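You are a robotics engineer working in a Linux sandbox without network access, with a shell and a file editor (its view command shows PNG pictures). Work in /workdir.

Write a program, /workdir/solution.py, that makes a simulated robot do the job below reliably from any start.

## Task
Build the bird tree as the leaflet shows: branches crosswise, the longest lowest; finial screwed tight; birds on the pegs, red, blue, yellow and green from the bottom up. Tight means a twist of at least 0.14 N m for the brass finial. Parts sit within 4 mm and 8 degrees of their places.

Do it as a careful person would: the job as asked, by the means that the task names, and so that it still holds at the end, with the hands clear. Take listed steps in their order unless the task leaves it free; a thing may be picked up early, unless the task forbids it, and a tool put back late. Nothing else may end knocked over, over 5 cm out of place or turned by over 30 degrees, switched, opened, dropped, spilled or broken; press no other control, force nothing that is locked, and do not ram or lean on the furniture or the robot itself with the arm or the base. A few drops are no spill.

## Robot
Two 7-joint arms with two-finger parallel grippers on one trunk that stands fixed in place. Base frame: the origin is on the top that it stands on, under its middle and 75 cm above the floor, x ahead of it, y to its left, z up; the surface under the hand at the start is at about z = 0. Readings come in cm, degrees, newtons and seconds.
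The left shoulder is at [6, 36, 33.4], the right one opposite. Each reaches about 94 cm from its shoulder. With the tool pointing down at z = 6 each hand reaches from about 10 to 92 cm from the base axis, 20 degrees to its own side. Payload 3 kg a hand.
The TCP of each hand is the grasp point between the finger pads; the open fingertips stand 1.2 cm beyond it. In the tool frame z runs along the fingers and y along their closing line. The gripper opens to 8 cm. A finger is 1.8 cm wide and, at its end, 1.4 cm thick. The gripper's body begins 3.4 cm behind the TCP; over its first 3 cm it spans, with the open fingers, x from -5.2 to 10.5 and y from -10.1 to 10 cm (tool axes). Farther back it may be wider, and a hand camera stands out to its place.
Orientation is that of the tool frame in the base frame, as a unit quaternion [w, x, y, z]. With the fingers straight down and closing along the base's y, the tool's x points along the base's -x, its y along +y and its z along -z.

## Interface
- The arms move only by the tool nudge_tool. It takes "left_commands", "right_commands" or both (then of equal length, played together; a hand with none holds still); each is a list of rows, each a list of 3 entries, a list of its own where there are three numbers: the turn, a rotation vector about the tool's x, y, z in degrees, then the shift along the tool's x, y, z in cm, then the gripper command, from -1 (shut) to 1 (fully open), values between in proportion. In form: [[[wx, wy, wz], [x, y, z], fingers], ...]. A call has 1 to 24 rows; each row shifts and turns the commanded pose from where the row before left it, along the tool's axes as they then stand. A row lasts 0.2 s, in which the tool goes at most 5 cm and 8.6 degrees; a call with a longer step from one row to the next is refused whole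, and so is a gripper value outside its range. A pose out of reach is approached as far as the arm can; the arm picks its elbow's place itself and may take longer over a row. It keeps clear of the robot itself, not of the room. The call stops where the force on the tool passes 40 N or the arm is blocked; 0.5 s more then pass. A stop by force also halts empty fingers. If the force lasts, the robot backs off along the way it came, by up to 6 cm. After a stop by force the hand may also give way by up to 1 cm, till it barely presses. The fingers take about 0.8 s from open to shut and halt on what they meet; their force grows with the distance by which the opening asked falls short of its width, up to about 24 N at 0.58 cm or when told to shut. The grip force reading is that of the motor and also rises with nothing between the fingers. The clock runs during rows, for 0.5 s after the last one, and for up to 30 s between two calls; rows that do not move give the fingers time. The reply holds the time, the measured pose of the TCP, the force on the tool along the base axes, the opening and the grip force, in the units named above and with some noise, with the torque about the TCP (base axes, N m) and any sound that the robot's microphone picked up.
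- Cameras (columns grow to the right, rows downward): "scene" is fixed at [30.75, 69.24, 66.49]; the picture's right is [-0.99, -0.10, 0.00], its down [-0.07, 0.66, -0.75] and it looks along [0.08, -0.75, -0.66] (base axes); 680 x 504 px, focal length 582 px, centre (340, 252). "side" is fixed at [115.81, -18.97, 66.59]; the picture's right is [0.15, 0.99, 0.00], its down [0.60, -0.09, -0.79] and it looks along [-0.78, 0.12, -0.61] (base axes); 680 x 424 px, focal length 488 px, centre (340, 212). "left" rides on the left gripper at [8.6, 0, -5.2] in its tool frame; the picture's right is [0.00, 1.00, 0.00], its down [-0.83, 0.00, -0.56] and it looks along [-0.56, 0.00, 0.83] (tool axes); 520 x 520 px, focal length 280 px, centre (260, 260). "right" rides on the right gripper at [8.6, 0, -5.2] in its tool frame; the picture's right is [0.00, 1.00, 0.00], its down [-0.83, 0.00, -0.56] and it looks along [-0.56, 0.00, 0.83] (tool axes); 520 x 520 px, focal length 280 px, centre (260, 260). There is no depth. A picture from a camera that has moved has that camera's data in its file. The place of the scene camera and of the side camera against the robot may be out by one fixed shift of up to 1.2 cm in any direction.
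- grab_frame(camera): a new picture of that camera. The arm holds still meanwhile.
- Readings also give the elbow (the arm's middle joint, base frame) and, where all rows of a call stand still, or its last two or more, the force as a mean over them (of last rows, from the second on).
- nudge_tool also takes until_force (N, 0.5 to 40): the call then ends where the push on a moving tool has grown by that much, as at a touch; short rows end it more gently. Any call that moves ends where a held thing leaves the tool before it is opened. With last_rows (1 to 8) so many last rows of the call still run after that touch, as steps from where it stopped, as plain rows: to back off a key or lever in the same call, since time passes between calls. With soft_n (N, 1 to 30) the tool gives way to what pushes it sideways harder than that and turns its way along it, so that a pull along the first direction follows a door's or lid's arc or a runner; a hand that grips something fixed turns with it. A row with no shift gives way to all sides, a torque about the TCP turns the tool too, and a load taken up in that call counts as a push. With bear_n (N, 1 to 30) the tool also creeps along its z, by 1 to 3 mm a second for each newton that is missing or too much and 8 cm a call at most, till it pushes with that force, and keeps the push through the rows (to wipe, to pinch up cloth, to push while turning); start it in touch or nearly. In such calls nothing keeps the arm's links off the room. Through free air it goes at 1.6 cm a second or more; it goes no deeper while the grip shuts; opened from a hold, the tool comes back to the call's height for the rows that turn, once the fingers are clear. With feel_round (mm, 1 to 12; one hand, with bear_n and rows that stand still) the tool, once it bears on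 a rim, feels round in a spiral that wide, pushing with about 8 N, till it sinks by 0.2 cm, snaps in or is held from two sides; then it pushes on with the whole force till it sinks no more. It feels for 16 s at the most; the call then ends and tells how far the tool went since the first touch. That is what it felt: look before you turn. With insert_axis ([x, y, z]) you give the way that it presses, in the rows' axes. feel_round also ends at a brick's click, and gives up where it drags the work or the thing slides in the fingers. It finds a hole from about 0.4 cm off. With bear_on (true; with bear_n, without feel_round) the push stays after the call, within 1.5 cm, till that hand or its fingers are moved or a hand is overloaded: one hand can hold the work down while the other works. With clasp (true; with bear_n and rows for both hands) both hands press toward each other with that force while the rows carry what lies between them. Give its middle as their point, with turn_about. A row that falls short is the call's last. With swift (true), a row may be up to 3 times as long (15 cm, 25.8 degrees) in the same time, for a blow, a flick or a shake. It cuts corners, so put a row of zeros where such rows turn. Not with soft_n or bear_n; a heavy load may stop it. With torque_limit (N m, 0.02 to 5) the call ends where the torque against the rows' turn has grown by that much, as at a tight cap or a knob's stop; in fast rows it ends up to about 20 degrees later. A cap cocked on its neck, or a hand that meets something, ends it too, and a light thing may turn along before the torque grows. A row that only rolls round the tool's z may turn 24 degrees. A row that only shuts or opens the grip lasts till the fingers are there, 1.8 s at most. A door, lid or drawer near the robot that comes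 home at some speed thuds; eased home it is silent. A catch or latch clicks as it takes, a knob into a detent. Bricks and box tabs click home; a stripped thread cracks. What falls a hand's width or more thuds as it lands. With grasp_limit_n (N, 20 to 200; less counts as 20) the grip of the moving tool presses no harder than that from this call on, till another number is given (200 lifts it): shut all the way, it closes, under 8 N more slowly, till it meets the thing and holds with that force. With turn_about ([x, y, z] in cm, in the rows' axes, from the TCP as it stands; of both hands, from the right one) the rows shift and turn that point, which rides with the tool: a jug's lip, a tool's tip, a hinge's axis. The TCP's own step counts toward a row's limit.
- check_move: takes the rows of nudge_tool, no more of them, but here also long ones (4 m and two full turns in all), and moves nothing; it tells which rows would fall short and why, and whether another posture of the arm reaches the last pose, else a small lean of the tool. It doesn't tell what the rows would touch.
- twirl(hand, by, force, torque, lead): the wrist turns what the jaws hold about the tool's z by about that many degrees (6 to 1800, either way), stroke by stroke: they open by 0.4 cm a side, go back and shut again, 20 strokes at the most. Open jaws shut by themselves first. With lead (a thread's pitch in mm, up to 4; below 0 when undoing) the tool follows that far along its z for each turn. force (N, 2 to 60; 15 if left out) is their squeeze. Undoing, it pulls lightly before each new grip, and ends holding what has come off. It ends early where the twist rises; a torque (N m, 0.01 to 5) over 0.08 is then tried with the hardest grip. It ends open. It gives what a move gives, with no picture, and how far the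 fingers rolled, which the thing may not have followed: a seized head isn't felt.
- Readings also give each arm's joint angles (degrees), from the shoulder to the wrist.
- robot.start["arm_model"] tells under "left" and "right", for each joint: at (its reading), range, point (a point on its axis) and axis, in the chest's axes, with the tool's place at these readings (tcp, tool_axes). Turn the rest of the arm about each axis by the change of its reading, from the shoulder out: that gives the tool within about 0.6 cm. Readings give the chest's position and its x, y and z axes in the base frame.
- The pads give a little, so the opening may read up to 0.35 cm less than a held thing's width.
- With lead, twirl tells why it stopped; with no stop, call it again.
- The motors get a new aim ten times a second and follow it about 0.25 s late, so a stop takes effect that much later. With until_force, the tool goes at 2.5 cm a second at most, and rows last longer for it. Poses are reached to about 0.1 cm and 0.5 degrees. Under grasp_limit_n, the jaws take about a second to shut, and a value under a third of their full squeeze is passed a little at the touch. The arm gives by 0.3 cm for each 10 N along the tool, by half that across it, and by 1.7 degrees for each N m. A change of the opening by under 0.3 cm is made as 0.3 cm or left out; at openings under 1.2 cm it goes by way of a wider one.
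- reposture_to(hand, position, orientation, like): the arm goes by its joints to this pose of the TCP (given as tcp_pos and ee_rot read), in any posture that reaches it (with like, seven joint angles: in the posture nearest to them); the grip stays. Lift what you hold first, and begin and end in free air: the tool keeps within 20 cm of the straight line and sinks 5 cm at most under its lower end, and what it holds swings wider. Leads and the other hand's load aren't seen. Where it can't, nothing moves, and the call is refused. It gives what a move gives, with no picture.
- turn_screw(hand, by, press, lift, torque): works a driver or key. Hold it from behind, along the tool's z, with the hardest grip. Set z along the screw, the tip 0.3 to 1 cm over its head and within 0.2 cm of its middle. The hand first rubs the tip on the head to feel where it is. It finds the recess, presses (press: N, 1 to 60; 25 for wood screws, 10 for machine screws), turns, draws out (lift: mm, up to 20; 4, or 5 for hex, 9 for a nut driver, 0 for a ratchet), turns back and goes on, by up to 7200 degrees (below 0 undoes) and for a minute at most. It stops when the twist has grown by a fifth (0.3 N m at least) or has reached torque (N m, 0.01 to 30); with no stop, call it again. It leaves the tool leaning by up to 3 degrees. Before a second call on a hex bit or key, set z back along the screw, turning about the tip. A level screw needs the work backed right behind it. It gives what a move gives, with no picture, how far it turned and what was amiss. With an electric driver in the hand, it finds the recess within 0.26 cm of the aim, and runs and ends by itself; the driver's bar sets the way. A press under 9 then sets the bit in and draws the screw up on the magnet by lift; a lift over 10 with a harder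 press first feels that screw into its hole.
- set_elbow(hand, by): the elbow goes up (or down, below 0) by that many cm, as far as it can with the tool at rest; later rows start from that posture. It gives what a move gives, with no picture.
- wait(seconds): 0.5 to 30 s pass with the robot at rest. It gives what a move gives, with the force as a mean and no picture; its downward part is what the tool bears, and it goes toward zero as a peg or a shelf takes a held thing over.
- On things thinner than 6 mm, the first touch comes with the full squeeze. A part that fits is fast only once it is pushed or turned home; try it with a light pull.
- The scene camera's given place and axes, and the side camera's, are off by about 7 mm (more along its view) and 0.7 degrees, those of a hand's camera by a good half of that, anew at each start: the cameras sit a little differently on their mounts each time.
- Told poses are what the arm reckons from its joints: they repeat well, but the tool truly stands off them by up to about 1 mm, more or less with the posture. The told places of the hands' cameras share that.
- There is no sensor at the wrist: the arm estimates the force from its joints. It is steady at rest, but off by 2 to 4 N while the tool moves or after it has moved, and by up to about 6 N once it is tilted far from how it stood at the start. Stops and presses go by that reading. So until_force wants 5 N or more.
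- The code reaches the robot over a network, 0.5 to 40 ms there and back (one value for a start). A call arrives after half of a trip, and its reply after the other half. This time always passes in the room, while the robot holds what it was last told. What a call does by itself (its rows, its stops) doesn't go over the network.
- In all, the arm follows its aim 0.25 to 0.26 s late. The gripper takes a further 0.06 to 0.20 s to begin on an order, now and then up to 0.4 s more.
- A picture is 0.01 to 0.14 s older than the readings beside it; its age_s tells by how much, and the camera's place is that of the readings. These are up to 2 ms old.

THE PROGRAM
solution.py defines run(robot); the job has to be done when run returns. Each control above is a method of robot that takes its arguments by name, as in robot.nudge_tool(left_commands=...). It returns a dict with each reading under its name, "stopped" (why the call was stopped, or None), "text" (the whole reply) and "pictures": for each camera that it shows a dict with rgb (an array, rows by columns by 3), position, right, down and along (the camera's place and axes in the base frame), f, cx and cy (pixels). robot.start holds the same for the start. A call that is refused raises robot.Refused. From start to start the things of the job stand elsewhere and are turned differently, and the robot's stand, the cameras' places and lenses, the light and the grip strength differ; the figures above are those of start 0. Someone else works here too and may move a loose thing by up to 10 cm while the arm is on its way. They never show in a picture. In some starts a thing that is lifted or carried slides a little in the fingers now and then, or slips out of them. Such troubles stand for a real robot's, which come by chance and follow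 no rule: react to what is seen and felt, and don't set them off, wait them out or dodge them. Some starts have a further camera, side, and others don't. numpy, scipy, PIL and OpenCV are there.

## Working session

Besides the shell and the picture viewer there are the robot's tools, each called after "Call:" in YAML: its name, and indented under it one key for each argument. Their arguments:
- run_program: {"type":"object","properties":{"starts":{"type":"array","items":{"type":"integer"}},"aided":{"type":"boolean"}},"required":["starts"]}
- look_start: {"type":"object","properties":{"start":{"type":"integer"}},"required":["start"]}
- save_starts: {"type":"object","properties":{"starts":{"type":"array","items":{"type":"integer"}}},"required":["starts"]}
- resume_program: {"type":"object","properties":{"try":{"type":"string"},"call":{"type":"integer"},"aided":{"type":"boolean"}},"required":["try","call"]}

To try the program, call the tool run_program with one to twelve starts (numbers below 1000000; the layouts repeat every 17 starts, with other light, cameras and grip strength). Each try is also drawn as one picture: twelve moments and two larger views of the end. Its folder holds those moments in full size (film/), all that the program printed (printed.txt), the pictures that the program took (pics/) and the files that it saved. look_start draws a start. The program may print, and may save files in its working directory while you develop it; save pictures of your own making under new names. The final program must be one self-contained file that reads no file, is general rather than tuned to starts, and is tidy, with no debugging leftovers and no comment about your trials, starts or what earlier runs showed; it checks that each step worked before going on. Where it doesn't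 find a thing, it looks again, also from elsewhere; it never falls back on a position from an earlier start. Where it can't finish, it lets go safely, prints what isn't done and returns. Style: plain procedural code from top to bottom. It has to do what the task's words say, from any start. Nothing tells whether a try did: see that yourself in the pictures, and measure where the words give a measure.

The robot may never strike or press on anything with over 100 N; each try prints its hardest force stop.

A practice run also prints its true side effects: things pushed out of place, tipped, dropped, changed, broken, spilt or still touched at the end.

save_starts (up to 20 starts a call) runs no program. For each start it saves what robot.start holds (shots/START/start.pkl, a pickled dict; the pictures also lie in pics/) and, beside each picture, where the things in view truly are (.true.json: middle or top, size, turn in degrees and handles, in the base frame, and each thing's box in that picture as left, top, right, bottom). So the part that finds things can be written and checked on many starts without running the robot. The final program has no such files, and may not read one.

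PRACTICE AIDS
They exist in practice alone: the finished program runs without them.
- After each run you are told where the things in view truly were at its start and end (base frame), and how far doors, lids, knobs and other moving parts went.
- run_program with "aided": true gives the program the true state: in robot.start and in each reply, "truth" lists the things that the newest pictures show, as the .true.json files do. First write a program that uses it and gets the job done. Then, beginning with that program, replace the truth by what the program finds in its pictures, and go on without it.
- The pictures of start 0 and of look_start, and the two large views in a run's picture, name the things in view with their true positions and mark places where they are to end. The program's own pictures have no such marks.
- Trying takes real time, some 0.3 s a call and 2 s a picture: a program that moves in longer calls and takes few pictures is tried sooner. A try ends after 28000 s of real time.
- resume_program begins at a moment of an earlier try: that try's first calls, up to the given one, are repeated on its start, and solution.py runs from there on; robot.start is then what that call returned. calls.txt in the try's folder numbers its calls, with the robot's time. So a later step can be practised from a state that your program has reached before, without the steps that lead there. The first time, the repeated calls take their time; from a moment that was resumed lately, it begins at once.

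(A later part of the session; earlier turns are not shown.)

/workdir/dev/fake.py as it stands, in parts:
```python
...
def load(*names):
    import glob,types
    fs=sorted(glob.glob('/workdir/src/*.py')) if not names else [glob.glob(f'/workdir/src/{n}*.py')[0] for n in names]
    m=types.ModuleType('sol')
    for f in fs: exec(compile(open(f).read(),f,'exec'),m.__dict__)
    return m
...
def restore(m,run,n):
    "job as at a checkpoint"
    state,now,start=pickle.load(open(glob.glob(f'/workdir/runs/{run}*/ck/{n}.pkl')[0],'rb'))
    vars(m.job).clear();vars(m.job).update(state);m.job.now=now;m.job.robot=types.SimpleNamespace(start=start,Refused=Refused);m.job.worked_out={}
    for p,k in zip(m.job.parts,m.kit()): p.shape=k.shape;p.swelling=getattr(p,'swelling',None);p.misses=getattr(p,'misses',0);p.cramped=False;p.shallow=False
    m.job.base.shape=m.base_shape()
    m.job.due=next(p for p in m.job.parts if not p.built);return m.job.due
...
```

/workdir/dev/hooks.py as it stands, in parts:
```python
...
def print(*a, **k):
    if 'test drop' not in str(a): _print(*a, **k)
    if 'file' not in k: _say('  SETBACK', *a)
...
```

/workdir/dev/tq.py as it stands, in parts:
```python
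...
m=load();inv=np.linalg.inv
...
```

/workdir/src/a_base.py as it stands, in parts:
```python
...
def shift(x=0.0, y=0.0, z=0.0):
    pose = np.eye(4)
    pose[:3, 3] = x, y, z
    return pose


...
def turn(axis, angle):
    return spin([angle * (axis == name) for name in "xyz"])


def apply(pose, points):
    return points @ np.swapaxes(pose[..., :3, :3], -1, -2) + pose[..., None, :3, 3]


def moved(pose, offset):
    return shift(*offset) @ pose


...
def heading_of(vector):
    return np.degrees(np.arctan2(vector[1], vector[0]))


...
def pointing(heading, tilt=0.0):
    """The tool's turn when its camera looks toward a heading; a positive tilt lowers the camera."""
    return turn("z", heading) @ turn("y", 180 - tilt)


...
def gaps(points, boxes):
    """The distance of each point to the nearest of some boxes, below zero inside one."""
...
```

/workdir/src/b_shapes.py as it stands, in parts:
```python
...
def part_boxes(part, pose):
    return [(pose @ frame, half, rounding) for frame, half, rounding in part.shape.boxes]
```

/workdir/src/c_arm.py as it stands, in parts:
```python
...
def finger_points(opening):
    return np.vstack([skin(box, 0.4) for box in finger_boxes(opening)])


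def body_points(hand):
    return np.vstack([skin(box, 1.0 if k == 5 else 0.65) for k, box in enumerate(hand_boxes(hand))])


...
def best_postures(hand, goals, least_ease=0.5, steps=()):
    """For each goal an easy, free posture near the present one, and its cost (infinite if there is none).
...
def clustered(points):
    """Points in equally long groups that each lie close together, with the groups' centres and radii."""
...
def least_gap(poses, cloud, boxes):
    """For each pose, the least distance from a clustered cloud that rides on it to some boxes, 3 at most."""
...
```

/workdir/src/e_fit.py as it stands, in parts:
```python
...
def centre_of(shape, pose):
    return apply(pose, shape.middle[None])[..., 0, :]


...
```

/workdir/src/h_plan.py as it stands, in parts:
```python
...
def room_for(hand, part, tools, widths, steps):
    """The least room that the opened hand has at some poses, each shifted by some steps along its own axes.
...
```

```bash
cd /workdir/dev && cat > t_145d.py <<'E'
from tq import *
from itertools import product
p=restore(m,'049_start145',697);J=m.job;J.due=p;J.failed=[];J.worked_out={}
p.hand=None;p.pose=pickle.load(open('pose145.pkl','rb'));p.cramped=True
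for h in m.HANDS: J.now[h+'_joint angles']=J.rest[h];J.now[h+'_width']=5.3
part=p;middle=m.centre_of(p.shape,p.pose);boxes=m.part_boxes(p,p.pose)
aims=list(product(range(0,360,15),range(-60,41,10),(-30,-20,-10,0,10,20,30)))
for op in (0,4,8):
  turns=np.array([m.pointing(a,b)@m.turn('x',c)@m.shift(0,s*(op/2+.7*(op>0)),-.6) for a,b,c in aims for s in ((1,-1) if op else [0])])
  lowest=m.apply(turns,m.finger_points(op))[...,2].min(1);turns=turns[lowest>-2.2];lowest=lowest[lowest>-2.2]
  S,W=[],[]
  for hd in range(-180,-20,20):
    way=m.turn('z',hd)[:3,0];rim=.2*(m.gaps(middle-np.outer(np.arange(0,14,.2),way),boxes)>0).argmax()
    for behind,side,up in product((1.1,1.6,2.2),(-.7,0,.7),(.3,.9)):
        T=m.moved(turns,middle-(rim+behind)*way+side*np.cross(way,(0,0,1)));T[:,2,3]+=1.2+up-lowest-middle[2];S.append(T);W+=[way*5]*len(T)
  starts=np.vstack(S);ways=np.array(W)
  for hand in m.HANDS:
    room=m.room_for(hand,part,starts,np.full(len(starts),op-.6),[(0,0,0)]);ok=room>0
    own=m.clustered(np.vstack([m.finger_points(op),m.body_points(hand)]));st,wy,room=starts[ok],ways[ok],room[ok]
    room=np.minimum(room,np.min([m.least_gap(st@m.shift(z=-back),own,boxes) for back in (0,2,4)],0));print(op,hand,len(starts),ok.sum(),(room>0).sum())
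    for share, steps in ((0, [(0,0,-2),(0,0,-4)]), (0.5, [(0, 0, 0)]), (1, [(0,0,0),(0,0,-3)])):
        ends, some = st.copy(), np.flatnonzero(room > 0)
        ends[:, :3, 3] += share * wy
        room[some] = np.minimum(room[some], m.room_for(hand, part, ends[some], np.full(len(some),op-.6), steps))
    ok=np.flatnonzero(room>0);print('  room',len(ok))
    if len(ok):
        q,c=m.best_postures(hand,st[ok],0.1,[(0,0,-4)]);ok=ok[np.isfinite(c)];print('  reach',len(ok))
        for k in ok[np.argsort(-room[ok])][:5]:
            T=inv(J.site)@st[k];print('   ',round(m.heading_of(wy[k])),T[:3,3],T[:3,2],T[:3,1],room[k].round(2))
E
time OMP_NUM_THREADS=1 python t_145d.py
```

```text
bash: 20449 Killed                     OMP_NUM_THREADS=1 python t_145d.py

real	1m43.106s
user	0m1.357s
sys	0m49.084s
```

```bash
cd /workdir/dev && sed -i 's/room=m.room_for(hand,part,starts,np.full(len(starts),op-.6),\[(0,0,0)\]);ok/room=np.concatenate([m.room_for(hand,part,s,np.full(len(s),op-.6),[(0,0,0)]) for s in np.array_split(starts,len(starts)\/\/4000+1)]);ok/; s/product((1.1,1.6,2.2),(-.7,0,.7),(.3,.9))/product((1.2,1.9),(-.6,.6),(.3,.9))/' t_145d.py && time OMP_NUM_THREADS=1 timeout 550 python t_145d.py
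```

```text
0 left 118272 706 141
  room 44
  reach 0
0 right 118272 583 160
  room 29
  reach 22
    -60 [-10.85  -4.12   3.78] [ 0.43  0.3  -0.85] [ 0.34 -0.93 -0.15] 0.42
    -40 [-10.97  -3.97   3.78] [ 0.43  0.3  -0.85] [ 0.34 -0.93 -0.15] 0.29
    -80 [-9.88 -3.46  3.78] [ 0.49  0.17 -0.85] [ 0.09 -0.98 -0.15] 0.29
    -40 [-11.71  -4.99   3.94] [ 0.37  0.45 -0.81] [ 0.41 -0.86 -0.3 ] 0.29
    -40 [-10.97  -3.97   3.18] [ 0.43  0.3  -0.85] [ 0.34 -0.93 -0.15] 0.29
4 left 172032 1556 982
  room 362
  reach 1
    -80 [-6.94 -6.25  4.07] [ 0.2   0.32 -0.93] [-0.54  0.82  0.16] 0.02
4 right 172032 1202 805
  room 195
  reach 131
    -60 [-9.58 -7.24  4.08] [ 0.43  0.3  -0.85] [ 0.34 -0.93 -0.15] 0.67
    -80 [-9.52 -6.81  3.48] [ 0.49  0.17 -0.85] [ 0.09 -0.98 -0.15] 0.58
    -60 [-10.65  -6.71   4.08] [ 0.49  0.17 -0.85] [ 0.09 -0.98 -0.15] 0.55
    -80 [-6.95 -6.26  4.08] [ 0.34  0.4  -0.85] [-0.57  0.81  0.15] 0.53
    -100 [-6.01 -6.27  4.08] [ 0.34  0.4  -0.85] [-0.57  0.81  0.15] 0.52
8 left 141312 1698 1409
  room 513
  reach 0
8 right 141312 1188 980
  room 222
  reach 167
    -80 [-6.88 -7.05  4.39] [ 0.47  0.23 -0.85] [-0.64  0.76 -0.15] 1.08
    -60 [-9.66 -8.56  3.59] [ 0.48  0.13 -0.87] [ 0.26 -0.97  0.  ] 0.9
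    -80 [-6.88 -7.05  3.79] [ 0.47  0.23 -0.85] [-0.64  0.76 -0.15] 0.78
    -80 [-6.19 -6.89  5.13] [ 0.57  0.09 -0.81] [-0.54  0.79 -0.3 ] 0.74
    -80 [-7.93 -7.63  3.79] [ 0.51  0.1  -0.85] [ 0.42 -0.9   0.15] 0.72
real	1m4.373s
user	1m0.206s
sys	0m4.017s
```

```bash
cd /workdir; wc -l src/*.py; cat mk.sh; ls dev | head -100; ls runs | tail -20
```

```text
   112 src/a_base.py
   145 src/b_shapes.py
   369 src/c_arm.py
   111 src/d_see.py
   205 src/e_fit.py
   102 src/f_survey.py
   234 src/g_find.py
   425 src/h_plan.py
   613 src/i_act.py
  2316 total
#!/bin/bash
# mk.sh [run call [experiment.py]]  builds solution.py with practice hooks
cd /workdir
(for f in src/*.py; do cat $f; echo; done; if [ -n "$1" ]; then echo "_RESUME=('$1',$2)"; else echo "_RESUME=None"; fi; cat dev/hooks.py $3) > solution.py
python -c "import ast;ast.parse(open('solution.py').read())" && python -m pyflakes solution.py 2>/dev/null | grep -v "redefinition of unused '_'" | head
a.txt
b.txt
bad_near.pkl
bad_peg.pkl
cal0.py
cal_left.npy
cal_right.npy
d1.py
d10.py
d11.py
d12.py
d13.py
d14.py
d15.py
d16.py
d17.py
d18.py
d19.py
d2.py
d20.py
d21.py
d22.py
d23.py
d24.py
d3.py
d4.py
d5.py
d6.py
d7.py
d8.py
d9.py
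e1.py
e2.py
e3.py
e4.py
e5.py
e6.py
ed.py
fake.py
hooks.py
kin.py
leaf.png
leaf.py
lg.sh
m1.py
m2.py
m3.py
m4.py
mc.py
mc1.txt
mont.py
o.png
o1.png
o2.png
o3.png
orth2.py
ortho.py
ov.py
p1.py
pose145.pkl
reg.py
sag.pkl
sc0.png
sc12.png
sc16.png
sc4.png
sc8.png
sd.png
sect.sh
shapefit.py
sm.py
solution_020.py
solution_023.py
src_bak1
src_bak2
src_bak3
src_bak4
src_bak5
src_bak6
src_bak7
src_bak8
survey0.pkl
survey1.pkl
survey10.pkl
survey11.pkl
survey12.pkl
survey13.pkl
survey14.pkl
survey15.pkl
survey16.pkl
survey2.pkl
survey3.pkl
survey4.pkl
survey5.pkl
survey6.pkl
survey7.pkl
survey8.pkl
survey9.pkl
t.py
t1.py
048_start136
048_start137
048_start138
048_start139
048_start140
048_start141
048_start142
048_start143
049_start134
049_start136
049_start141
049_start144
049_start145
049_start146
049_start147
049_start148
049_start149
049_start150
049_start151
049_start91
```

```bash
cd /workdir; cat src/a_base.py src/b_shapes.py
```

```text
"""Builds the bird tree: stem, spacers and branches, finial, birds.

Lengths are in cm and angles in degrees. A pose is a 4 x 4 matrix in the base frame.
Each part is found by fitting its shape to the hand cameras' pictures, carried along
paths checked against a model of the table, and looked at again once it is in place.
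"""
from itertools import product
from types import SimpleNamespace

import cv2
import numpy as np
from numpy.linalg import inv, norm
from scipy import ndimage
from scipy.sparse.csgraph import dijkstra
from scipy.spatial import ConvexHull
from scipy.spatial.transform import Rotation

HANDS = ("left", "right")
job = SimpleNamespace()


class Setback(Exception):
    """A step did not work as planned; the caller looks again and retries."""


class Failure(Exception):
    """The job cannot be finished."""


# ---------------------------------------------------------------- geometry

def shift(x=0.0, y=0.0, z=0.0):
    pose = np.eye(4)
    pose[:3, 3] = x, y, z
    return pose


def spin(vector):
    """The pose that turns by a rotation vector."""
    pose = np.eye(4)
    pose[:3, :3] = Rotation.from_rotvec(vector, degrees=True).as_matrix()
    return pose


def turn(axis, angle):
    return spin([angle * (axis == name) for name in "xyz"])


def apply(pose, points):
    return points @ np.swapaxes(pose[..., :3, :3], -1, -2) + pose[..., None, :3, 3]


def moved(pose, offset):
    return shift(*offset) @ pose


def rotation_between(a, b):
    """The rotation vector from pose a to pose b, in a's axes."""
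    relative = np.swapaxes(a[..., :3, :3], -1, -2) @ b[..., :3, :3]
    return Rotation.from_matrix(relative).as_rotvec(degrees=True)


def resembles(pose, others, distance):
    """Which of some poses lie within a distance of a pose and are turned much like it."""
    return (norm(rotation_between(pose, others), axis=1) < 20) & (norm((others - pose)[:, :3, 3], axis=1) < distance)


def heading_of(vector):
    return np.degrees(np.arctan2(vector[1], vector[0]))


def lean_of(pose):
    return np.degrees(np.arccos(np.clip(pose[..., 2, 2], -1, 1)))


def pointing(heading, tilt=0.0):
    """The tool's turn when its camera looks toward a heading; a positive tilt lowers the camera."""
    return turn("z", heading) @ turn("y", 180 - tilt)


def block(low, high, frame=np.eye(4), rounding=0.0):
    """An obstacle: a box between two corners in a frame, with rounded edges."""
    low, high = np.array(low, float), np.array(high, float)
    return frame @ shift(*(low + high) / 2), (high - low) / 2 - rounding, rounding


def ball(centre, radius):
    return shift(*centre), np.zeros(3), radius


def skin(box, spacing):
    """Points spread over the faces of a box."""
    frame, half = box[0], box[1] + box[2]
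    ticks = [np.linspace(-h, h, int(np.ceil(2 * h / spacing)) + 1) for h in half]
    points = np.array(list(product(*ticks)))
    return apply(frame, points[(np.abs(points) > half - 1e-6).any(1)])


def gaps(points, boxes):
    """The distance of each point to the nearest of some boxes, below zero inside one."""
    points = points.astype(np.float32)
    nearest = np.full(points.shape[:-1], 50, np.float32)
    for frame, half, rounding in boxes:
        frame = inv(frame).astype(np.float32)
        beyond = np.abs(points @ frame[:3, :3].T + frame[:3, 3]) - half.astype(np.float32)
        x, y, z = np.moveaxis(beyond, -1, 0)
        outside = np.sqrt(np.maximum(x, 0) ** 2 + np.maximum(y, 0) ** 2 + np.maximum(z, 0) ** 2)
        inside = np.minimum(np.maximum(np.maximum(x, y), z), 0)
        nearest = np.minimum(nearest, outside + inside - rounding)
    return nearest


# ---------------------------------------------------------------- the shapes of the kit

BOARD_TOP, BOARD_HALF = 1.2, (13.5, 44.0)
BASE_TOP, BASE_HALF, STEM_FOOT = 4.0, 5.5, 1.8
STEM_WOOD, STEM_LENGTH = 19.2, 20.0
SPACER_HEIGHT, BRANCH_THICKNESS, PEG_HEIGHT = 3.2, 1.0, 0.85
BRANCH_LENGTHS = (23.0, 20.0, 15.0, 12.0)
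BIRD_COLOURS, ROUND_KINDS = ("red", "blue", "yellow", "green"), ("spacer", "finial")


def lathe(profile, frame=np.eye(4), sides=20):
    """The corners of a turned piece, given as (radius, height) pairs."""
    angles = (np.arange(sides) + 0.5) * 2 * np.pi / sides
    return apply(frame, np.array([(r * np.cos(a), r * np.sin(a), z) for r, z in profile for a in angles]))


def egg(radii, frame, rings=11):
    angles = np.linspace(0.1, np.pi - 0.1, rings)
    return apply(frame, lathe(zip(np.sin(angles), np.cos(angles)), sides=2 * rings) * radii)


def brick(low, high, frame=np.eye(4)):
    return apply(frame, np.array(list(product(*zip(low, high))), float))


def square(half, z):
    return lathe([(half * np.sqrt(2), z)], sides=4)


def edge_samples(start, end, facing, other_facing, piece):
    length = norm(end - start)
    count = int(np.ceil(length / (0.25 + 0.02 * length)))
    return [(*(start + (end - start) * (k + 0.5) / count), *((end - start) / count), *facing, *other_facing, piece)
            for k in range(count)]


def make_shape(pieces, rims=(), stressed=(), bore=0.0, **more):
    """A shape of convex pieces, with points along their edges and along the rims of its holes.

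    The edges of the stressed pieces count for more in a fit.
    """
    planes, samples = [], []
    for piece, corners in enumerate(pieces):
        hull = ConvexHull(corners)
        planes.append(np.unique(hull.equations.round(4), axis=0))
        for face, side in product(range(len(hull.simplices)), range(3)):
            other = hull.neighbors[face, side]
            facing, other_facing = hull.equations[[face, other], :3]
            if other > face and facing @ other_facing < 0.9999:
                samples += edge_samples(*corners[np.delete(hull.simplices[face], side)], facing, other_facing, piece)
    for corners, up in rims:
        for start, end in zip(corners, np.roll(corners, 1, 0)):
            samples += edge_samples(start, end, (0, 0, up), (0, 0, up), -1)
    samples = np.array(samples)
    keep = np.ones(len(samples), bool)
    for (piece, walls), sign in product(enumerate(planes), (0.03, -0.03)):
        beside = samples[:, :3] + sign * (samples[:, 6:9] - samples[:, 9:12])
        keep &= (samples[:, 12] == piece) | (samples[:, 12] < 0) | ((beside @ walls[:, :3].T + walls[:, 3]).max(1) > 0)
    point, run, facing, other_facing, piece = np.split(samples[keep], [3, 6, 9, 12], 1)
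    crease = ((facing * other_facing).sum(1) < 0.6) | (piece[:, 0] < 0)
    return SimpleNamespace(pieces=pieces, corners=np.vstack(pieces), planes=planes, point=point, run=run, facing=facing,
                           other_facing=other_facing, piece=piece[:, 0], crease=crease,
                           stress=np.where(np.isin(piece[:, 0], stressed), 5, 1), bore=bore, **more)


def base_shape():
    return make_shape([brick((-BASE_HALF, -BASE_HALF, BASE_TOP - 0.01), (BASE_HALF, BASE_HALF, BASE_TOP))],
                      [(square(0.63, BASE_TOP), 1)], middle=np.array([0, 0, BASE_TOP]), outline=(BASE_HALF, BASE_HALF))


def stem_shape():
    """Its frame is at the lower end, z along it."""
    wood = brick((-0.58, -0.58, 0.02), (0.58, 0.58, STEM_WOOD - 0.02))
    stud = lathe([(0.25, STEM_WOOD), (0.25, STEM_LENGTH)], sides=12)
    return make_shape([wood, stud], stressed=[1], middle=np.array([0, 0, 9.6]), outline=(9.0, 0.65),
                      boxes=[block((-0.6, -0.6, 0), (0.6, 0.6, STEM_LENGTH))])


def spacer_shape():
    return make_shape([lathe([(1.5, 0), (1.5, SPACER_HEIGHT)])],
                      [(lathe([(0.93, 0)]), -1), (lathe([(0.93, SPACER_HEIGHT)]), 1)], bore=0.93,
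                      middle=np.array([0, 0, 1.6]), outline=(0, 1.6),
                      boxes=[block((-1.5, -1.5, -0.1), (1.5, 1.5, 3.3), rounding=0.9)])


def branch_shape(length):
    """Its frame is under the hub, x along it."""
    half, top = length / 2, BRANCH_THICKNESS
    corners = [shift(x * (half - 0.6), y * 0.3) for x, y in product((-1, 1), repeat=2)]
    pegs = [shift(side * (half - 1.1), 0, top) for side in (-1, 1)]
    pieces = [np.vstack([lathe([(0.59, 0.02), (0.59, top - 0.02)], corner, 16) for corner in corners]),
              brick((-1.39, -1.39, 0.02), (1.39, 1.39, top - 0.02))]
    pieces += [lathe([(0.18, 0), (0.18, PEG_HEIGHT - 0.15), (0.08, PEG_HEIGHT)], peg, 12) for peg in pegs]
    boxes = [block((-half, -0.9, 0), (half, 0.9, top)), block((-1.4, -1.4, 0), (1.4, 1.4, top))]
    boxes += [block((-0.25, -0.25, 0), (0.25, 0.25, PEG_HEIGHT), peg) for peg in pegs]
    return make_shape(pieces, [(square(0.65, top), 1), (square(0.65, 0), -1)], [2, 3], middle=np.array([0, 0, 0.5]),
                      outline=(half - 0.9, 0.95), boxes=boxes, pegs=pegs)


def finial_shape():
    return make_shape([lathe([(1.21, 0), (1.21, 1.58), (0.62, 2.54), (0.02, 3.03)], sides=24)],
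                      middle=np.array([0, 0, 1.2]), outline=(0, 1.25),
                      boxes=[block((-1.25, -1.25, -0.2), (1.25, 1.25, 3.0), rounding=0.9)])


def bird_shape():
    """Its frame is under the foot, x where the beak points."""
    tail = (0, -0.52, -0.13), (1.6, 0.52, 0.13), shift(-2.1, 0, 2.21) @ turn("y", 35)
    body = [(1.4 * np.sqrt(1 - ((z - 1.1) / 1.7) ** 2), z) for z in np.arange(0, 2.8, 0.3)]
    pieces = [lathe(body, sides=24), egg((0.87, 0.87, 0.88), shift(0.3, 0, 2.84), 13), brick(*tail),
              lathe([(0.27, -0.6), (0.01, 0)], shift(1.78, 0, 2.85) @ turn("y", 90), 10)]
    pieces += [egg((0.96, 0.22, 0.61), shift(-0.19, side * 1.26, 1.41) @ turn("y", 22), 9) for side in (-1, 1)]
    boxes = [block((-1.4, -1.4, -0.25), (1.4, 1.4, 2.6), rounding=1.25), ball((0.3, 0, 2.84), 0.87), block(*tail)]
    return make_shape(pieces, middle=np.array([0, 0, 1.5]), outline=(0, 1.45), boxes=boxes)


def kit():
    """All parts in the order in which they go on, each with the level of the tree that it belongs to."""
    def part(name, kind, shape, level):
        return SimpleNamespace(name=name, kind=kind, shape=shape, level=level, pose=None, hand=None, built=False,
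                               amiss=False, cramped=False, misses=0, last_place=job.site[:3, 3])

    spacer, bird = spacer_shape(), bird_shape()
    parts = [part("stem", "stem", stem_shape(), 0)]
    for level, length in enumerate(BRANCH_LENGTHS):
        parts += [part("spacer %d" % (level + 1), "spacer", spacer, level),
                  part("%d cm branch" % length, "branch", branch_shape(length), level)]
    parts.append(part("finial", "finial", finial_shape(), 4))
    for (level, colour), which in product(enumerate(BIRD_COLOURS), ("first", "second")):
        parts.append(part("%s %s bird" % (which, colour), colour, bird, level))
    return parts


def furniture(site):
    """The board, the base between its cleats, and the two rests for the stem."""
    (x, y), half, cleat = BOARD_HALF, BASE_HALF, BASE_HALF + 1
    return [block((-x, -y, -1), (x, y, BOARD_TOP), site), block((-half, -half, 0), (half, half, BASE_TOP), site),
            block((-cleat, -2.8, 0), (cleat, 2.8, 2.3), site), block((-2.8, -cleat, 0), (2.8, cleat, 2.3), site),
            block((-12.6, -33.5, 0), (-9, -32.5, 1.9), site), block((-12.6, -20.9, 0), (-9, -19.9, 1.9), site)]


def part_boxes(part, pose):
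    return [(pose @ frame, half, rounding) for frame, half, rounding in part.shape.boxes]
```

```bash
cd /workdir; cat src/h_plan.py
```

```text
# ---------------------------------------------------------------- where each part belongs

JAW_ROOM, LOOK_BACK, AIM_BACK, STEP_ASIDE, HOVER, LONGEST_SLIDE, APART = 0.6, 7.0, 4.0, 1.5, 1.5, 7.0, 10.0
SHALLOW, DEAD_END, PUSH = 5.0, 30.0, 7.0
DRAG = 1.0  # Tightening the finial turns the branches back by this much.


def mate_of(part):
    """The thing that a part goes into or onto."""
    if part.kind in BIRD_COLOURS:
        return [other for other in job.parts if other.kind == "branch"][part.level]
    return job.base if part.kind == "stem" else job.parts[0]


def seats(part):
    """The poses in which a part is in its place, and how far above them it begins to go on."""
    mate, quarters = mate_of(part).pose, [turn("z", angle) for angle in range(0, 360, 90)]
    if part.kind == "stem":
        return mate @ shift(z=STEM_FOOT) @ np.array(quarters), BASE_TOP - STEM_FOOT
    forward = turn("z", heading_of(job.site[:, 0]) - heading_of(mate[:, 0]))
    if part.kind in BIRD_COLOURS:
        pegs = [mate @ peg @ forward for peg in mate_of(part).shape.pegs]
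        perched = [other.pose for other in job.parts if other.kind == part.kind and other.built and other is not part]
        return np.array([peg for peg in pegs if all(norm((peg - pose)[:3, 3]) > 4 for pose in perched)]), PEG_HEIGHT
    height = BASE_TOP - STEM_FOOT + part.level * (SPACER_HEIGHT + BRANCH_THICKNESS)
    turns = [turn("z", angle) for angle in range(0, 360, 15)]
    if part.kind == "finial":
        height = STEM_WOOD
    elif part.kind == "branch":
        height += SPACER_HEIGHT
        turns = [forward @ turn("z", DRAG) @ about for about in quarters[1 - part.level % 2::2]]
    else:
        turns = turns[::2] + [about @ shift(z=SPACER_HEIGHT) @ turn("x", 180) for about in turns[::2]]
    return mate @ shift(z=height) @ np.array(turns), STEM_LENGTH - height


# ---------------------------------------------------------------- choosing a grasp

def stem_grasps():
    """Each grasp is: how the part turns as the jaws close, the tool's pose on it then, its width there and a cost."""
    heights, pitches = (1.5, 4, 7, 10, 13, 16, 18), range(-120, -50, 10)
    for roll, z, side, pitch, back in product(range(-14, 15, 7), heights, range(0, 360, 90), pitches, (0.2, 0.5, 0.8)):
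        yield (turn("z", roll), shift(z=z) @ pointing(side, pitch) @ shift(z=-back), 1.18,
               abs(roll) / 25 + abs(z - 10) / 10 + abs(pitch + 70) / 60 + back + SHALLOW * (abs(z - 10) > 4))


def branch_grasps(shape):
    """By the hub or across an arm, from above or below; over an arm's faces when it lies on its side; or by a peg."""
    spots = [side * x for x in (3.2, 4.5, 6.5, 8.5) for side in (-1, 1) if x < shape.outline[0]]
    holds = [(shift(x, 0, z), 1.8 if x else 2.8, abs(x) / 4 + z - 1.4 + SHALLOW * (abs(x) > 7))
             for x in [0, *spots] for z in (1.4, 1.7)]
    holds += [(shift(z=BRANCH_THICKNESS) @ turn("x", 180) @ hold, width, cost + SHALLOW) for hold, width, cost in holds]
    holds += [(shift(x, 0, 0.5) @ turn("x", side) @ shift(z=z), 1.0, abs(x) / 4 + z + 1 + SHALLOW * (abs(x) > 4))
              for x, side in product(spots, (-90, 90))
              for z in ((0, 0.6, 1.2) if abs(x) < shape.outline[0] - 1.8 else [1.55])]
    for roll, (hold, width, cost), side, pitch in product((0, -9, 9, -18, 18), holds, (0, 180), range(-50, 40, 10)):
        yield shift(z=0.5) @ turn("x", roll) @ shift(z=-0.5), hold @ pointing(side, pitch), width, cost + abs(roll) / 22
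    for peg, side in product(shape.pegs, range(45, 405, 45)):
        yield np.eye(4), peg @ shift(z=1.55) @ pointing(side), 0.36, SHALLOW + 2 * abs(np.cos(np.radians(side)))


def round_grasps(width, holds, step):
    """Across the axis, at some heights on it and with the tool drawn back by some way."""
    for (z, back), side, pitch in product(holds, np.arange(0, 360, step), np.arange(-180, 180, 7.5)):
        yield (np.eye(4), shift(z=z) @ pointing(side, pitch) @ shift(z=-back), width,
               back / 2 + abs(z - holds[0][0]) / 3 + SHALLOW * (back > 1))


def end_grasps(length):
    """From end to end, for a part that lies against something."""
    for side, flip, pitch, back in product(range(0, 360, 15), (0, 180), (-30, 0, 20), (0.1, 0.6)):
        across = shift(z=length / 2) @ turn("z", side) @ turn("x", 90)
        yield np.eye(4), across @ pointing(flip, pitch) @ shift(z=-back), length, SHALLOW + 0.5


def bird_grasps(shape):
    """By the body where the fingers miss the tail, from tail to breast, or by the head."""
    body = list(round_grasps(2.75, [(1.1, 0.35), (1.1, 0.7), (1.4, 0.45), (0.65, 0.1), (1.1, 1.15), (0.65, 1.15)], 7.5))
    tail = clustered(skin(shape.boxes[2], 0.2))
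    gap = least_gap(inv(np.array([grasp[1] for grasp in body])), tail, finger_boxes(2.75))
    yield from (grasp for grasp, room in zip(body, gap) if room > 0.08)
    offs, pitches = np.arange(-22.5, 23, 7.5), np.arange(-135, 136, 7.5)
    for off, flip, pitch, back in product(offs, (90, 270), pitches, (0, 0.4, 0.8)):
        lengthwise = shift(-0.4, 0, 1.85) @ turn("z", off) @ turn("y", -7)
        if back or abs(pitch) > 25:  # Taken deep from straight above, the tail rides up off the pad.
            yield np.eye(4), lengthwise @ pointing(flip, pitch) @ shift(z=-back), 3.5, 1 + abs(off) / 12 + back
    for side, flip, pitch in product(range(-45, 46, 15), (0, 180), range(-30, 31, 15)):
        head = shift(0.3, 0, 2.84) @ pointing(side + flip, pitch)
        yield np.eye(4), head @ shift(z=-0.75), 1.74, SHALLOW + 1 + abs(pitch) / 60
    yield from end_grasps(3.7)


def grasps_of(part):
    """A table of the grasps in which the hand is clear of the part itself.

    Those that cost SHALLOW or more are a last resort, for getting it out of a tight spot.
    """
    shape = part.shape
    if not hasattr(shape, "grasps"):
        if part.kind == "stem":
            found = stem_grasps()
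        elif part.kind == "spacer":
            holds = [(1.6, 0.1), (2.2, 0.1), (1.0, 0.1), (1.6, 0.6), (2.2, 0.6), (1.6, 1.1)]
            found = [*round_grasps(3.0, holds, 30), *end_grasps(SPACER_HEIGHT)]
        elif part.kind == "finial":
            holds = [(0.8, 0.3), (0.8, 0.65), (1.35, 0.4), (0.8, 1.05), (0.8, 1.35), (1.5, 1.05)]
            found = round_grasps(2.42, holds, 15)
        else:
            found = branch_grasps(shape) if part.kind == "branch" else bird_grasps(shape)
        roll, tool, width, cost = map(np.array, zip(*found))
        clear = np.min([least_gap(tool, job.body[hand], shape.boxes) for hand in HANDS], 0) > 0.35
        shape.grasps = np.rec.fromarrays([roll @ tool, tool, width, cost], dtype=[
            ("taken", float, (4, 4)), ("held", float, (4, 4)), ("width", float), ("cost", float)])[clear]
    return shape.grasps


def committed(part):
    """Whether a little less room and reach will do, as for a part that is in the hand or cannot be taken otherwise."""
    return part.hand is not None or part.cramped


def room_for(hand, part, tools, widths, steps):
    """The least room that the opened hand has at some poses, each shifted by some steps along its own axes.

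    Below zero it has too little. The part that it works on is not in its way.
    """
    boxes, room, slack = obstacles(hand, part), np.full(len(tools), 2.0), 0.15 * committed(part)
    ground, things = boxes[:len(job.ground)], boxes[len(job.ground):]
    for width in np.unique(widths):
        fingers, body = clustered(finger_points(width + JAW_ROOM)), job.body[hand]
        pairs = (fingers, ground, 0.12, 20), (body, ground, 0.3, 2), (body, things, 0.6, 1), (fingers, things, 0.25, 2)
        for step, (cloud, near, margin, gain) in product(steps, pairs):
            some = np.flatnonzero((widths == width) & (room > 0))
            gap = least_gap(tools[some] @ shift(*step), cloud, near)
            room[some] = np.minimum(room[some], gain * (gap - margin + slack))
    return room


def sidesteps(back):
    """The least steps from a part to where the hand looks at it from either side."""
    return [(0, side * STEP_ASIDE / (2 if job.due.cramped else 1), -back) for side in (-1, 1)]


def way_out(back):
    return [(0, 0, -z) for z in np.arange(0, back, 2)] + sidesteps(back)


def tightness(room):
    return np.where(room > 0, 0.35 / (np.abs(room) + 0.25), np.inf)


def with_reach(hand, part, tools, cost, back, *later):
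    """Adds the cost of the arm's posture to those of tool poses, from which it slides on to some later ones.

    The cost is higher near a failure, most of all just there, and infinite after two failures or out of reach.
    """
    offsets = tools - np.array([pose for who, pose in job.failed if who == hand]).reshape(-1, 1, 4, 4)
    apart = np.maximum(norm(offsets[..., :3, 3], axis=2) / 3, norm(offsets[..., :3, :3], axis=(2, 3)) / 0.45)
    cost = cost + np.where((apart < 1).sum(0) > 1, np.inf, (2 * (apart < 1) + 3 * (apart < 0.2)).sum(0))
    some = np.flatnonzero(np.isfinite(cost))
    if len(some):
        least_ease, grain = (0.1, 0.3) if committed(part) else (0.45, 1)
        keys = np.round(np.hstack([tools[some, :3, 3] / 2.5, tools[some, :3, :2].reshape(-1, 6) * 4]) / grain)
        _, first, alike = np.unique(keys + 0.0, axis=0, return_index=True, return_inverse=True)
        postures, effort = best_postures(hand, tools[some[first]], least_ease, sidesteps(back))
        cost[some] += effort[alike.ravel()]
        postures = postures[alike.ravel()]
        for goals in [*(tools @ shift(*step) for step in sidesteps(back)), tools, *later]:
            some, postures = some[np.isfinite(cost[some])], postures[np.isfinite(cost[some])]
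            if len(some):
                postures, ease = solve_arm(hand, goals[some], postures)
                cost[some[(ease < 0.6 * least_ease) | (arm_gap(hand, postures) < 1 + least_ease)]] = np.inf
    return cost


def ground_costs(hand, part, tools, widths):
    """What it costs to take up or put down a part with the tool at some poses."""
    cost = np.full(len(tools), np.inf)
    down = np.flatnonzero(tools[:, 2, 2] < -0.45)
    cost[down] = tightness(room_for(hand, part, tools[down], widths[down], way_out(LOOK_BACK))) + 1 + tools[down, 2, 2]
    return with_reach(hand, part, tools, cost, LOOK_BACK)


def raised(tools, seat, height):
    """Tool poses shifted along the way in which a part goes onto its seat."""
    tools = np.array(tools)
    tools[..., :3, 3] += np.multiply.outer(height, seat[:3, 2])
    return tools


def mount_costs(hand, part, held, widths):
    """For each way to hold a part and each of its seats: the cost, and how high above the seat it is let go."""
    poses, entry = seats(part)
    tools = (poses @ held[:, None]).reshape(-1, 4, 4)
    keys = np.column_stack([tools[:, :3].reshape(-1, 12), np.repeat(widths, len(poses))]).round(2)
    _, first, alike = np.unique(keys + 0.0, axis=0, return_index=True, return_inverse=True)
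    tools, widths = tools[first], np.repeat(widths, len(poses))[first]
    room, drop = np.where(tools[:, 2, 2] < 0.2, 2.5, -1.0), np.zeros(len(tools))
    if part.kind == "finial":
        on_seat = inv(poses[0]) @ tools
        room[(on_seat[:, 2, 2] > -0.9985) | (on_seat[:, 2, 3] > 2)] = -1  # Twirling needs a deep, straight hold.
    elif part.kind in BIRD_COLOURS:
        room[tools[:, 2, 0] < -0.3] = -1  # A low camera judges the distance to the peg poorly.
    some = np.flatnonzero(room > 0)
    room[some] = room_for(hand, part, raised(tools[some], poses[0], entry + HOVER), widths[some], way_out(AIM_BACK))
    cost = np.full(len(tools), np.inf)
    longest = min(LONGEST_SLIDE, max(entry - 3, 0))
    highest = {"spacer": longest, "branch": longest, "finial": 0.5}.get(part.kind, 0.0)
    for height in sorted({*np.arange(0, entry + 1, 1.0), highest})[::-1]:
        some = np.flatnonzero(room > 0)
        lowered = raised(tools[some], poses[0], height)
        room[some] = np.minimum(room[some], room_for(hand, part, lowered, widths[some], [(0, 0, 0)]))
        if height <= highest:
            here = tightness(np.minimum(room[some], room_for(hand, part, lowered, widths[some], way_out(AIM_BACK)[1:])))
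            better = here + 0.15 * height < cost[some]
            cost[some[better]], drop[some[better]] = here[better] + 0.15 * height, height
    cost += 0.8 * np.maximum(0.5 - tools[:, 2, 0], 0)
    hover, lowest = raised(tools, poses[0], entry + HOVER), raised(tools, poses[0], drop)
    cost = with_reach(hand, part, hover, cost, AIM_BACK, lowest, lowest @ shift(z=-AIM_BACK))
    return cost[alike].reshape(len(held), len(poses)), drop[alike].reshape(len(held), len(poses))


def free_spots(part):
    """Clear places on the board, well apart from each other; first the roomy ones a short way from the part."""
    spots = np.array(table_spots((-9, -4, 0, 4, 10.5), range(-38, 39, 4))) + (0, 0, BOARD_TOP)
    room = gaps(spots[:, None] + [(0, 0, 2), (0, 0, 8)], obstacles("left", part)[2:]).min(1)
    far = norm(spots[:, :2] - (48, 0), axis=1) + norm(spots - part.pose[:3, 3], axis=1)
    merit = np.where(room > 4, np.minimum(room, 11) - far / 7, -np.inf)
    chosen = []
    while len(chosen) < 3 and np.isfinite(merit.max()):
        chosen.append(spots[merit.argmax()])
        merit[norm(spots - chosen[-1], axis=1) < 9] = -np.inf
    return chosen


def ways_to_rest(part, upright):
    """Each way is: how the part comes to rest, how far it is tilted off that when let go, and how high.

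    A part that is let go a little tilted rights itself. A lying bird may be rolled to get its tail out of the way.
    """
    if upright:
        tilts = {"stem": [], "branch": [0]}.get(part.kind, [0, -6, 6, -12, 12, -18, 18, -24, 24])
        return [(np.eye(4), tilt, 0.05) for tilt in tilts]
    rolls = (0, -27, 27) if part.kind in BIRD_COLOURS and lean_of(part.pose) > 60 else [0]
    attitude = moved(part.pose, -part.pose[:3, 3])
    return [(attitude @ turn("z", roll), 0, height) for roll in rolls for height in (0.1, 0.7)]


def resting_poses(part, spot, attitude):
    lowest = apply(attitude, part.shape.corners - part.shape.middle)[:, 2].min()
    turns = np.array([turn("z", angle) for angle in range(0, 360, 30)])
    return shift(*spot) @ shift(z=-lowest) @ turns @ attitude @ shift(*-part.shape.middle)


def useful_grasps(part, spot, attitude):
    """For each hand, the best grasps on a part that rests in the open, and what it costs to go on from them."""
    key, pose = tuple(attitude[:3, :3].round(1).ravel()), resting_poses(part, np.array([150, 0, 0]), attitude)[0]
    if key not in job.worked_out:
        grasps = grasps_of(part)
        grasps = grasps[((pose @ grasps.taken)[:, 2, 2] < -0.6) & (grasps.cost < SHALLOW)]
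        grasps = grasps[room_for("left", part, pose @ grasps.taken, grasps.width, [(0, 0, 0)]) > 0]
        job.worked_out[key] = []
        for hand in HANDS:
            cost = mount_costs(hand, part, grasps.held, grasps.width)[0].min(1, initial=np.inf)
            if lean_of(attitude) > 10:
                some = np.argsort(grasps.cost + 8 * grasps.held[:, 2, 2])[:30]
                righting = putting_costs(hand, part, grasps.held[some], grasps.width[some], spot, True)[0]
                cost[some] = np.minimum(cost[some], righting)
            best = np.argsort(cost + grasps.cost)[:min(25, np.isfinite(cost).sum())]
            job.worked_out[key].append((hand, grasps[best], (cost + grasps.cost)[best]))
    return job.worked_out[key]


def onward_costs(part, spot, attitude):
    """For each resting pose on a spot, what it costs to get the part from there onto its seat."""
    key, poses = (part.name, *attitude[:3, :3].round(1).ravel(), *spot.round()), resting_poses(part, spot, attitude)
    if key not in job.worked_out:
        least = np.full(len(poses), DEAD_END if part is job.due else 0.0)
        for hand, grasps, cost in useful_grasps(part, spot, attitude) if part is job.due else []:
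            tools = (poses[:, None] @ grasps.taken).reshape(-1, 4, 4)
            taking = ground_costs(hand, part, tools, np.tile(grasps.width, len(poses))).reshape(len(poses), len(grasps))
            least = np.minimum(least, (cost + taking).min(1, initial=np.inf))
        body = clustered(np.vstack([skin(box, 1) for box in part.shape.boxes]))
        job.worked_out[key] = np.where(least_gap(poses, body, obstacles("left", part)[2:]) > 1.5, least, np.inf)
    return job.worked_out[key]


def putting_costs(hand, part, held, widths, spot, upright):
    """For each way to hold a part: the least cost to leave it on a spot and go on from there, and the tool's pose."""
    best, chosen = np.full(len(held), np.inf), np.array(held)
    for attitude, tilt, height in ways_to_rest(part, upright):
        poses = resting_poses(part, spot, attitude)
        costs = onward_costs(part, spot, attitude) + abs(tilt) / 6 + 2 * height
        some = np.flatnonzero(best > 2 + costs.min())
        if len(some):
            tools = poses[:, None] @ np.array([spin(tilt * tool[:3, 1]) @ tool for tool in held[some]])
            tools[..., 2, 3] += spot[2] + height - apply(tools[0] @ inv(held[some]), part.shape.corners)[..., 2].min(1)
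            cost = ground_costs(hand, part, tools.reshape(-1, 4, 4), np.tile(widths[some], len(poses)))
            cost = cost.reshape(len(poses), -1) + costs[:, None]
            better = cost.min(0) < best[some]
            best[some[better]] = cost.min(0)[better]
            chosen[some[better]] = tools[cost.argmin(0), np.arange(len(some))][better]
    return best, chosen


def stopovers(part):
    """Where and whether upright to put a part down for a new grasp, the better choices first."""
    return [(spot, upright) for upright, spot in product((True, False), free_spots(part))]


def choose_grasp(part, hands, like=None):
    """The hand and grasp with which a loose part gets onto its seat, or else onto a spot from which it does.

    With like, only grasps that resemble that pose count.
    """
    options = []
    for hand in hands:
        grasps = grasps_of(part)
        if like is not None:
            tools = part.pose @ grasps.taken
            grasps = grasps[resembles(like, tools, 2.5) & can_slide_to(hand, tools)]
        cost = ground_costs(hand, part, part.pose @ grasps.taken, grasps.width) + grasps.cost
        options.append((hand, grasps[np.isfinite(cost)], cost[np.isfinite(cost)]))
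    best = (np.inf, None, None)
    for spot, upright in [(None, None)] * (part is job.due) + stopovers(part):
        for hand, grasps, cost in options:
            if spot is None:
                some = np.flatnonzero(grasps.cost < SHALLOW)
            else:
                some = np.argsort(cost + 5 * upright * np.maximum(grasps.held[:, 2, 2], -0.75))[:40]
            if len(some):
                grasps = grasps[some]
                cost = cost[some] + (mount_costs(hand, part, grasps.held, grasps.width)[0].min(1) if spot is None
                                     else putting_costs(hand, part, grasps.held, grasps.width, spot, upright)[0])
                best = min(best, (cost.min(), hand, grasps[cost.argmin()]), key=lambda option: option[0])
        if best[0] < DEAD_END:
            break
    return best[1:]


def can_take(part):
    grasps = grasps_of(part)
    return any(np.isfinite(ground_costs(hand, part, part.pose @ grasps.taken, grasps.width)).any() for hand in HANDS)


def next_to_take(part):
    """A loose part itself, or else a neighbour that has to be moved out of its way first."""
    part.cramped = False
    if can_take(part):
        return part
    body = np.vstack([skin(box, 1) for box in part_boxes(part, part.pose)])
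    loose = [other for other in job.parts if other is not part and other.pose is not None and not other.built]
    loose = sorted(loose, key=lambda other: gaps(body, part_boxes(other, other.pose)).min())[:3]
    for count, neighbour in enumerate(loose, 1):
        poses = [other.pose for other in loose[:count]]
        for other in loose[:count]:
            other.pose = None
        helps = can_take(part)
        for other, pose in zip(loose, poses):
            other.pose = pose
        if helps and can_take(neighbour):
            return neighbour
    part.cramped = True
    return part


def pushes(part):
    """Tool poses just behind a loose part, the ways in which they can push it, and how shut in it would then lie."""
    middle, boxes, things = centre_of(part.shape, part.pose), part_boxes(part, part.pose), obstacles("left", part)
    body = np.vstack([skin(box, 1) for box in boxes]) + (0, 0, 0.6)
    aims = product(range(0, 360, 30), range(-45, 31, 15), (-25, 0, 25))
    turns = np.array([pointing(heading, tilt) @ turn("x", roll) @ shift(z=-0.6) for heading, tilt, roll in aims])
    lowest = apply(turns, finger_points(0))[..., 2].min(1)
    for way in (turn("z", heading)[:3, 0] for heading in range(0, 360, 20)):
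        gap = gaps(body + np.arange(PUSH + 1)[:, None, None] * way, things).min(1)
        goal = (middle + PUSH * way) * (1, 1, 0)
        if gap.min() > min(gap[0], 0.3) - 0.1 and apply(inv(job.site), goal[None])[0, 0] < BOARD_HALF[0] + 4:
            shut_in = -np.minimum(gaps(goal + [(0, 0, 3), (0, 0, 9), (0, 0, 15)], things[2:]), 10).mean()
            shut_in += 3 * (ground_height(goal[None], 3) != ground_height(goal[None], -3))[0]
            rim = 0.2 * (gaps(middle - np.outer(np.arange(0, 14, 0.2), way), boxes) > 0).argmax()
            for behind in (1.3, 1.9, 2.5):
                tools = moved(turns, middle - (rim + behind) * way)
                tools[:, 2, 3] += ground_height(middle[None]) + 0.3 - lowest - middle[2]
                yield from ((tool, PUSH * way, shut_in + behind) for tool in tools)


def choose_push(part):
    """The hand and the poses between which its shut fingers push a part toward the open; no hand if none can."""
    best, found = (np.inf, None, None, None), list(pushes(part))
    for hand in HANDS if found else ():
        starts, ways, cost = map(np.array, zip(*found))
        own = clustered(np.vstack([finger_points(0), body_points(hand)]))
        room = np.min([least_gap(starts @ shift(z=-back), own, part_boxes(part, part.pose)) for back in (0, 2, 4)], 0)
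        for share, steps in ((0, way_out(LOOK_BACK)), (0.3, [(0, 0, 0)]), (0.6, [(0, 0, 0)]), (1, way_out(AIM_BACK))):
            ends, some = starts.copy(), np.flatnonzero(room > 0.1)
            ends[:, :3, 3] += share * ways
            room[some] = np.minimum(room[some], room_for(hand, part, ends[some], np.zeros(len(some)), steps))
        cost = with_reach(hand, part, starts, cost + 3 * tightness(room - 0.1), LOOK_BACK, ends)
        best = min(best, (cost.min(), hand, starts[cost.argmin()], ends[cost.argmin()]), key=lambda option: option[0])
    return best[1:]


def choose_meeting(part):
    """For passing a held branch on in free air: the giver's pose and posture, and the taker's pose on the branch."""
    giver, taker, held = part.hand, HANDS[part.hand == "left"], inv(part.in_hand)
    ways = product((35, 45, 55), (-25, 0, 25), (70, 90, 110), range(0, 360, 45), (0, 180))
    poses, holds = map(np.array, zip(*[
        (shift(x, 0, 45) @ turn("z", swing + (90 if taker == "left" else -90)) @ turn("y", lean) @ turn("z", about),
         shift(-np.copysign(4.5, held[0, 3]), 0, 1.3) @ pointing(side)) for x, swing, lean, about, side in ways]))
    postures, cost = best_postures(giver, poses @ held, 0.3, [(0, 0, -APART)])
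    cost += best_postures(taker, poses @ holds, 0.3, [(0, 0, -APART)])[1]
    if np.isinf(cost.min()):
        raise Setback("the hands cannot meet")
    return poses[cost.argmin()] @ held, postures[cost.argmin()], holds[cost.argmin()]


def choose_stopover(part):
    """The tool's pose for putting a held part down and whether it then stands; no pose if there is no room."""
    best = (np.inf, None, None)
    for spot, upright in stopovers(part):
        cost, tools = putting_costs(part.hand, part, inv(part.in_hand)[None], np.array([part.width]), spot, upright)
        best = min(best, (cost[0], tools[0], upright), key=lambda option: option[0])
        if best[0] < DEAD_END:
            break
    return best[1:]
```

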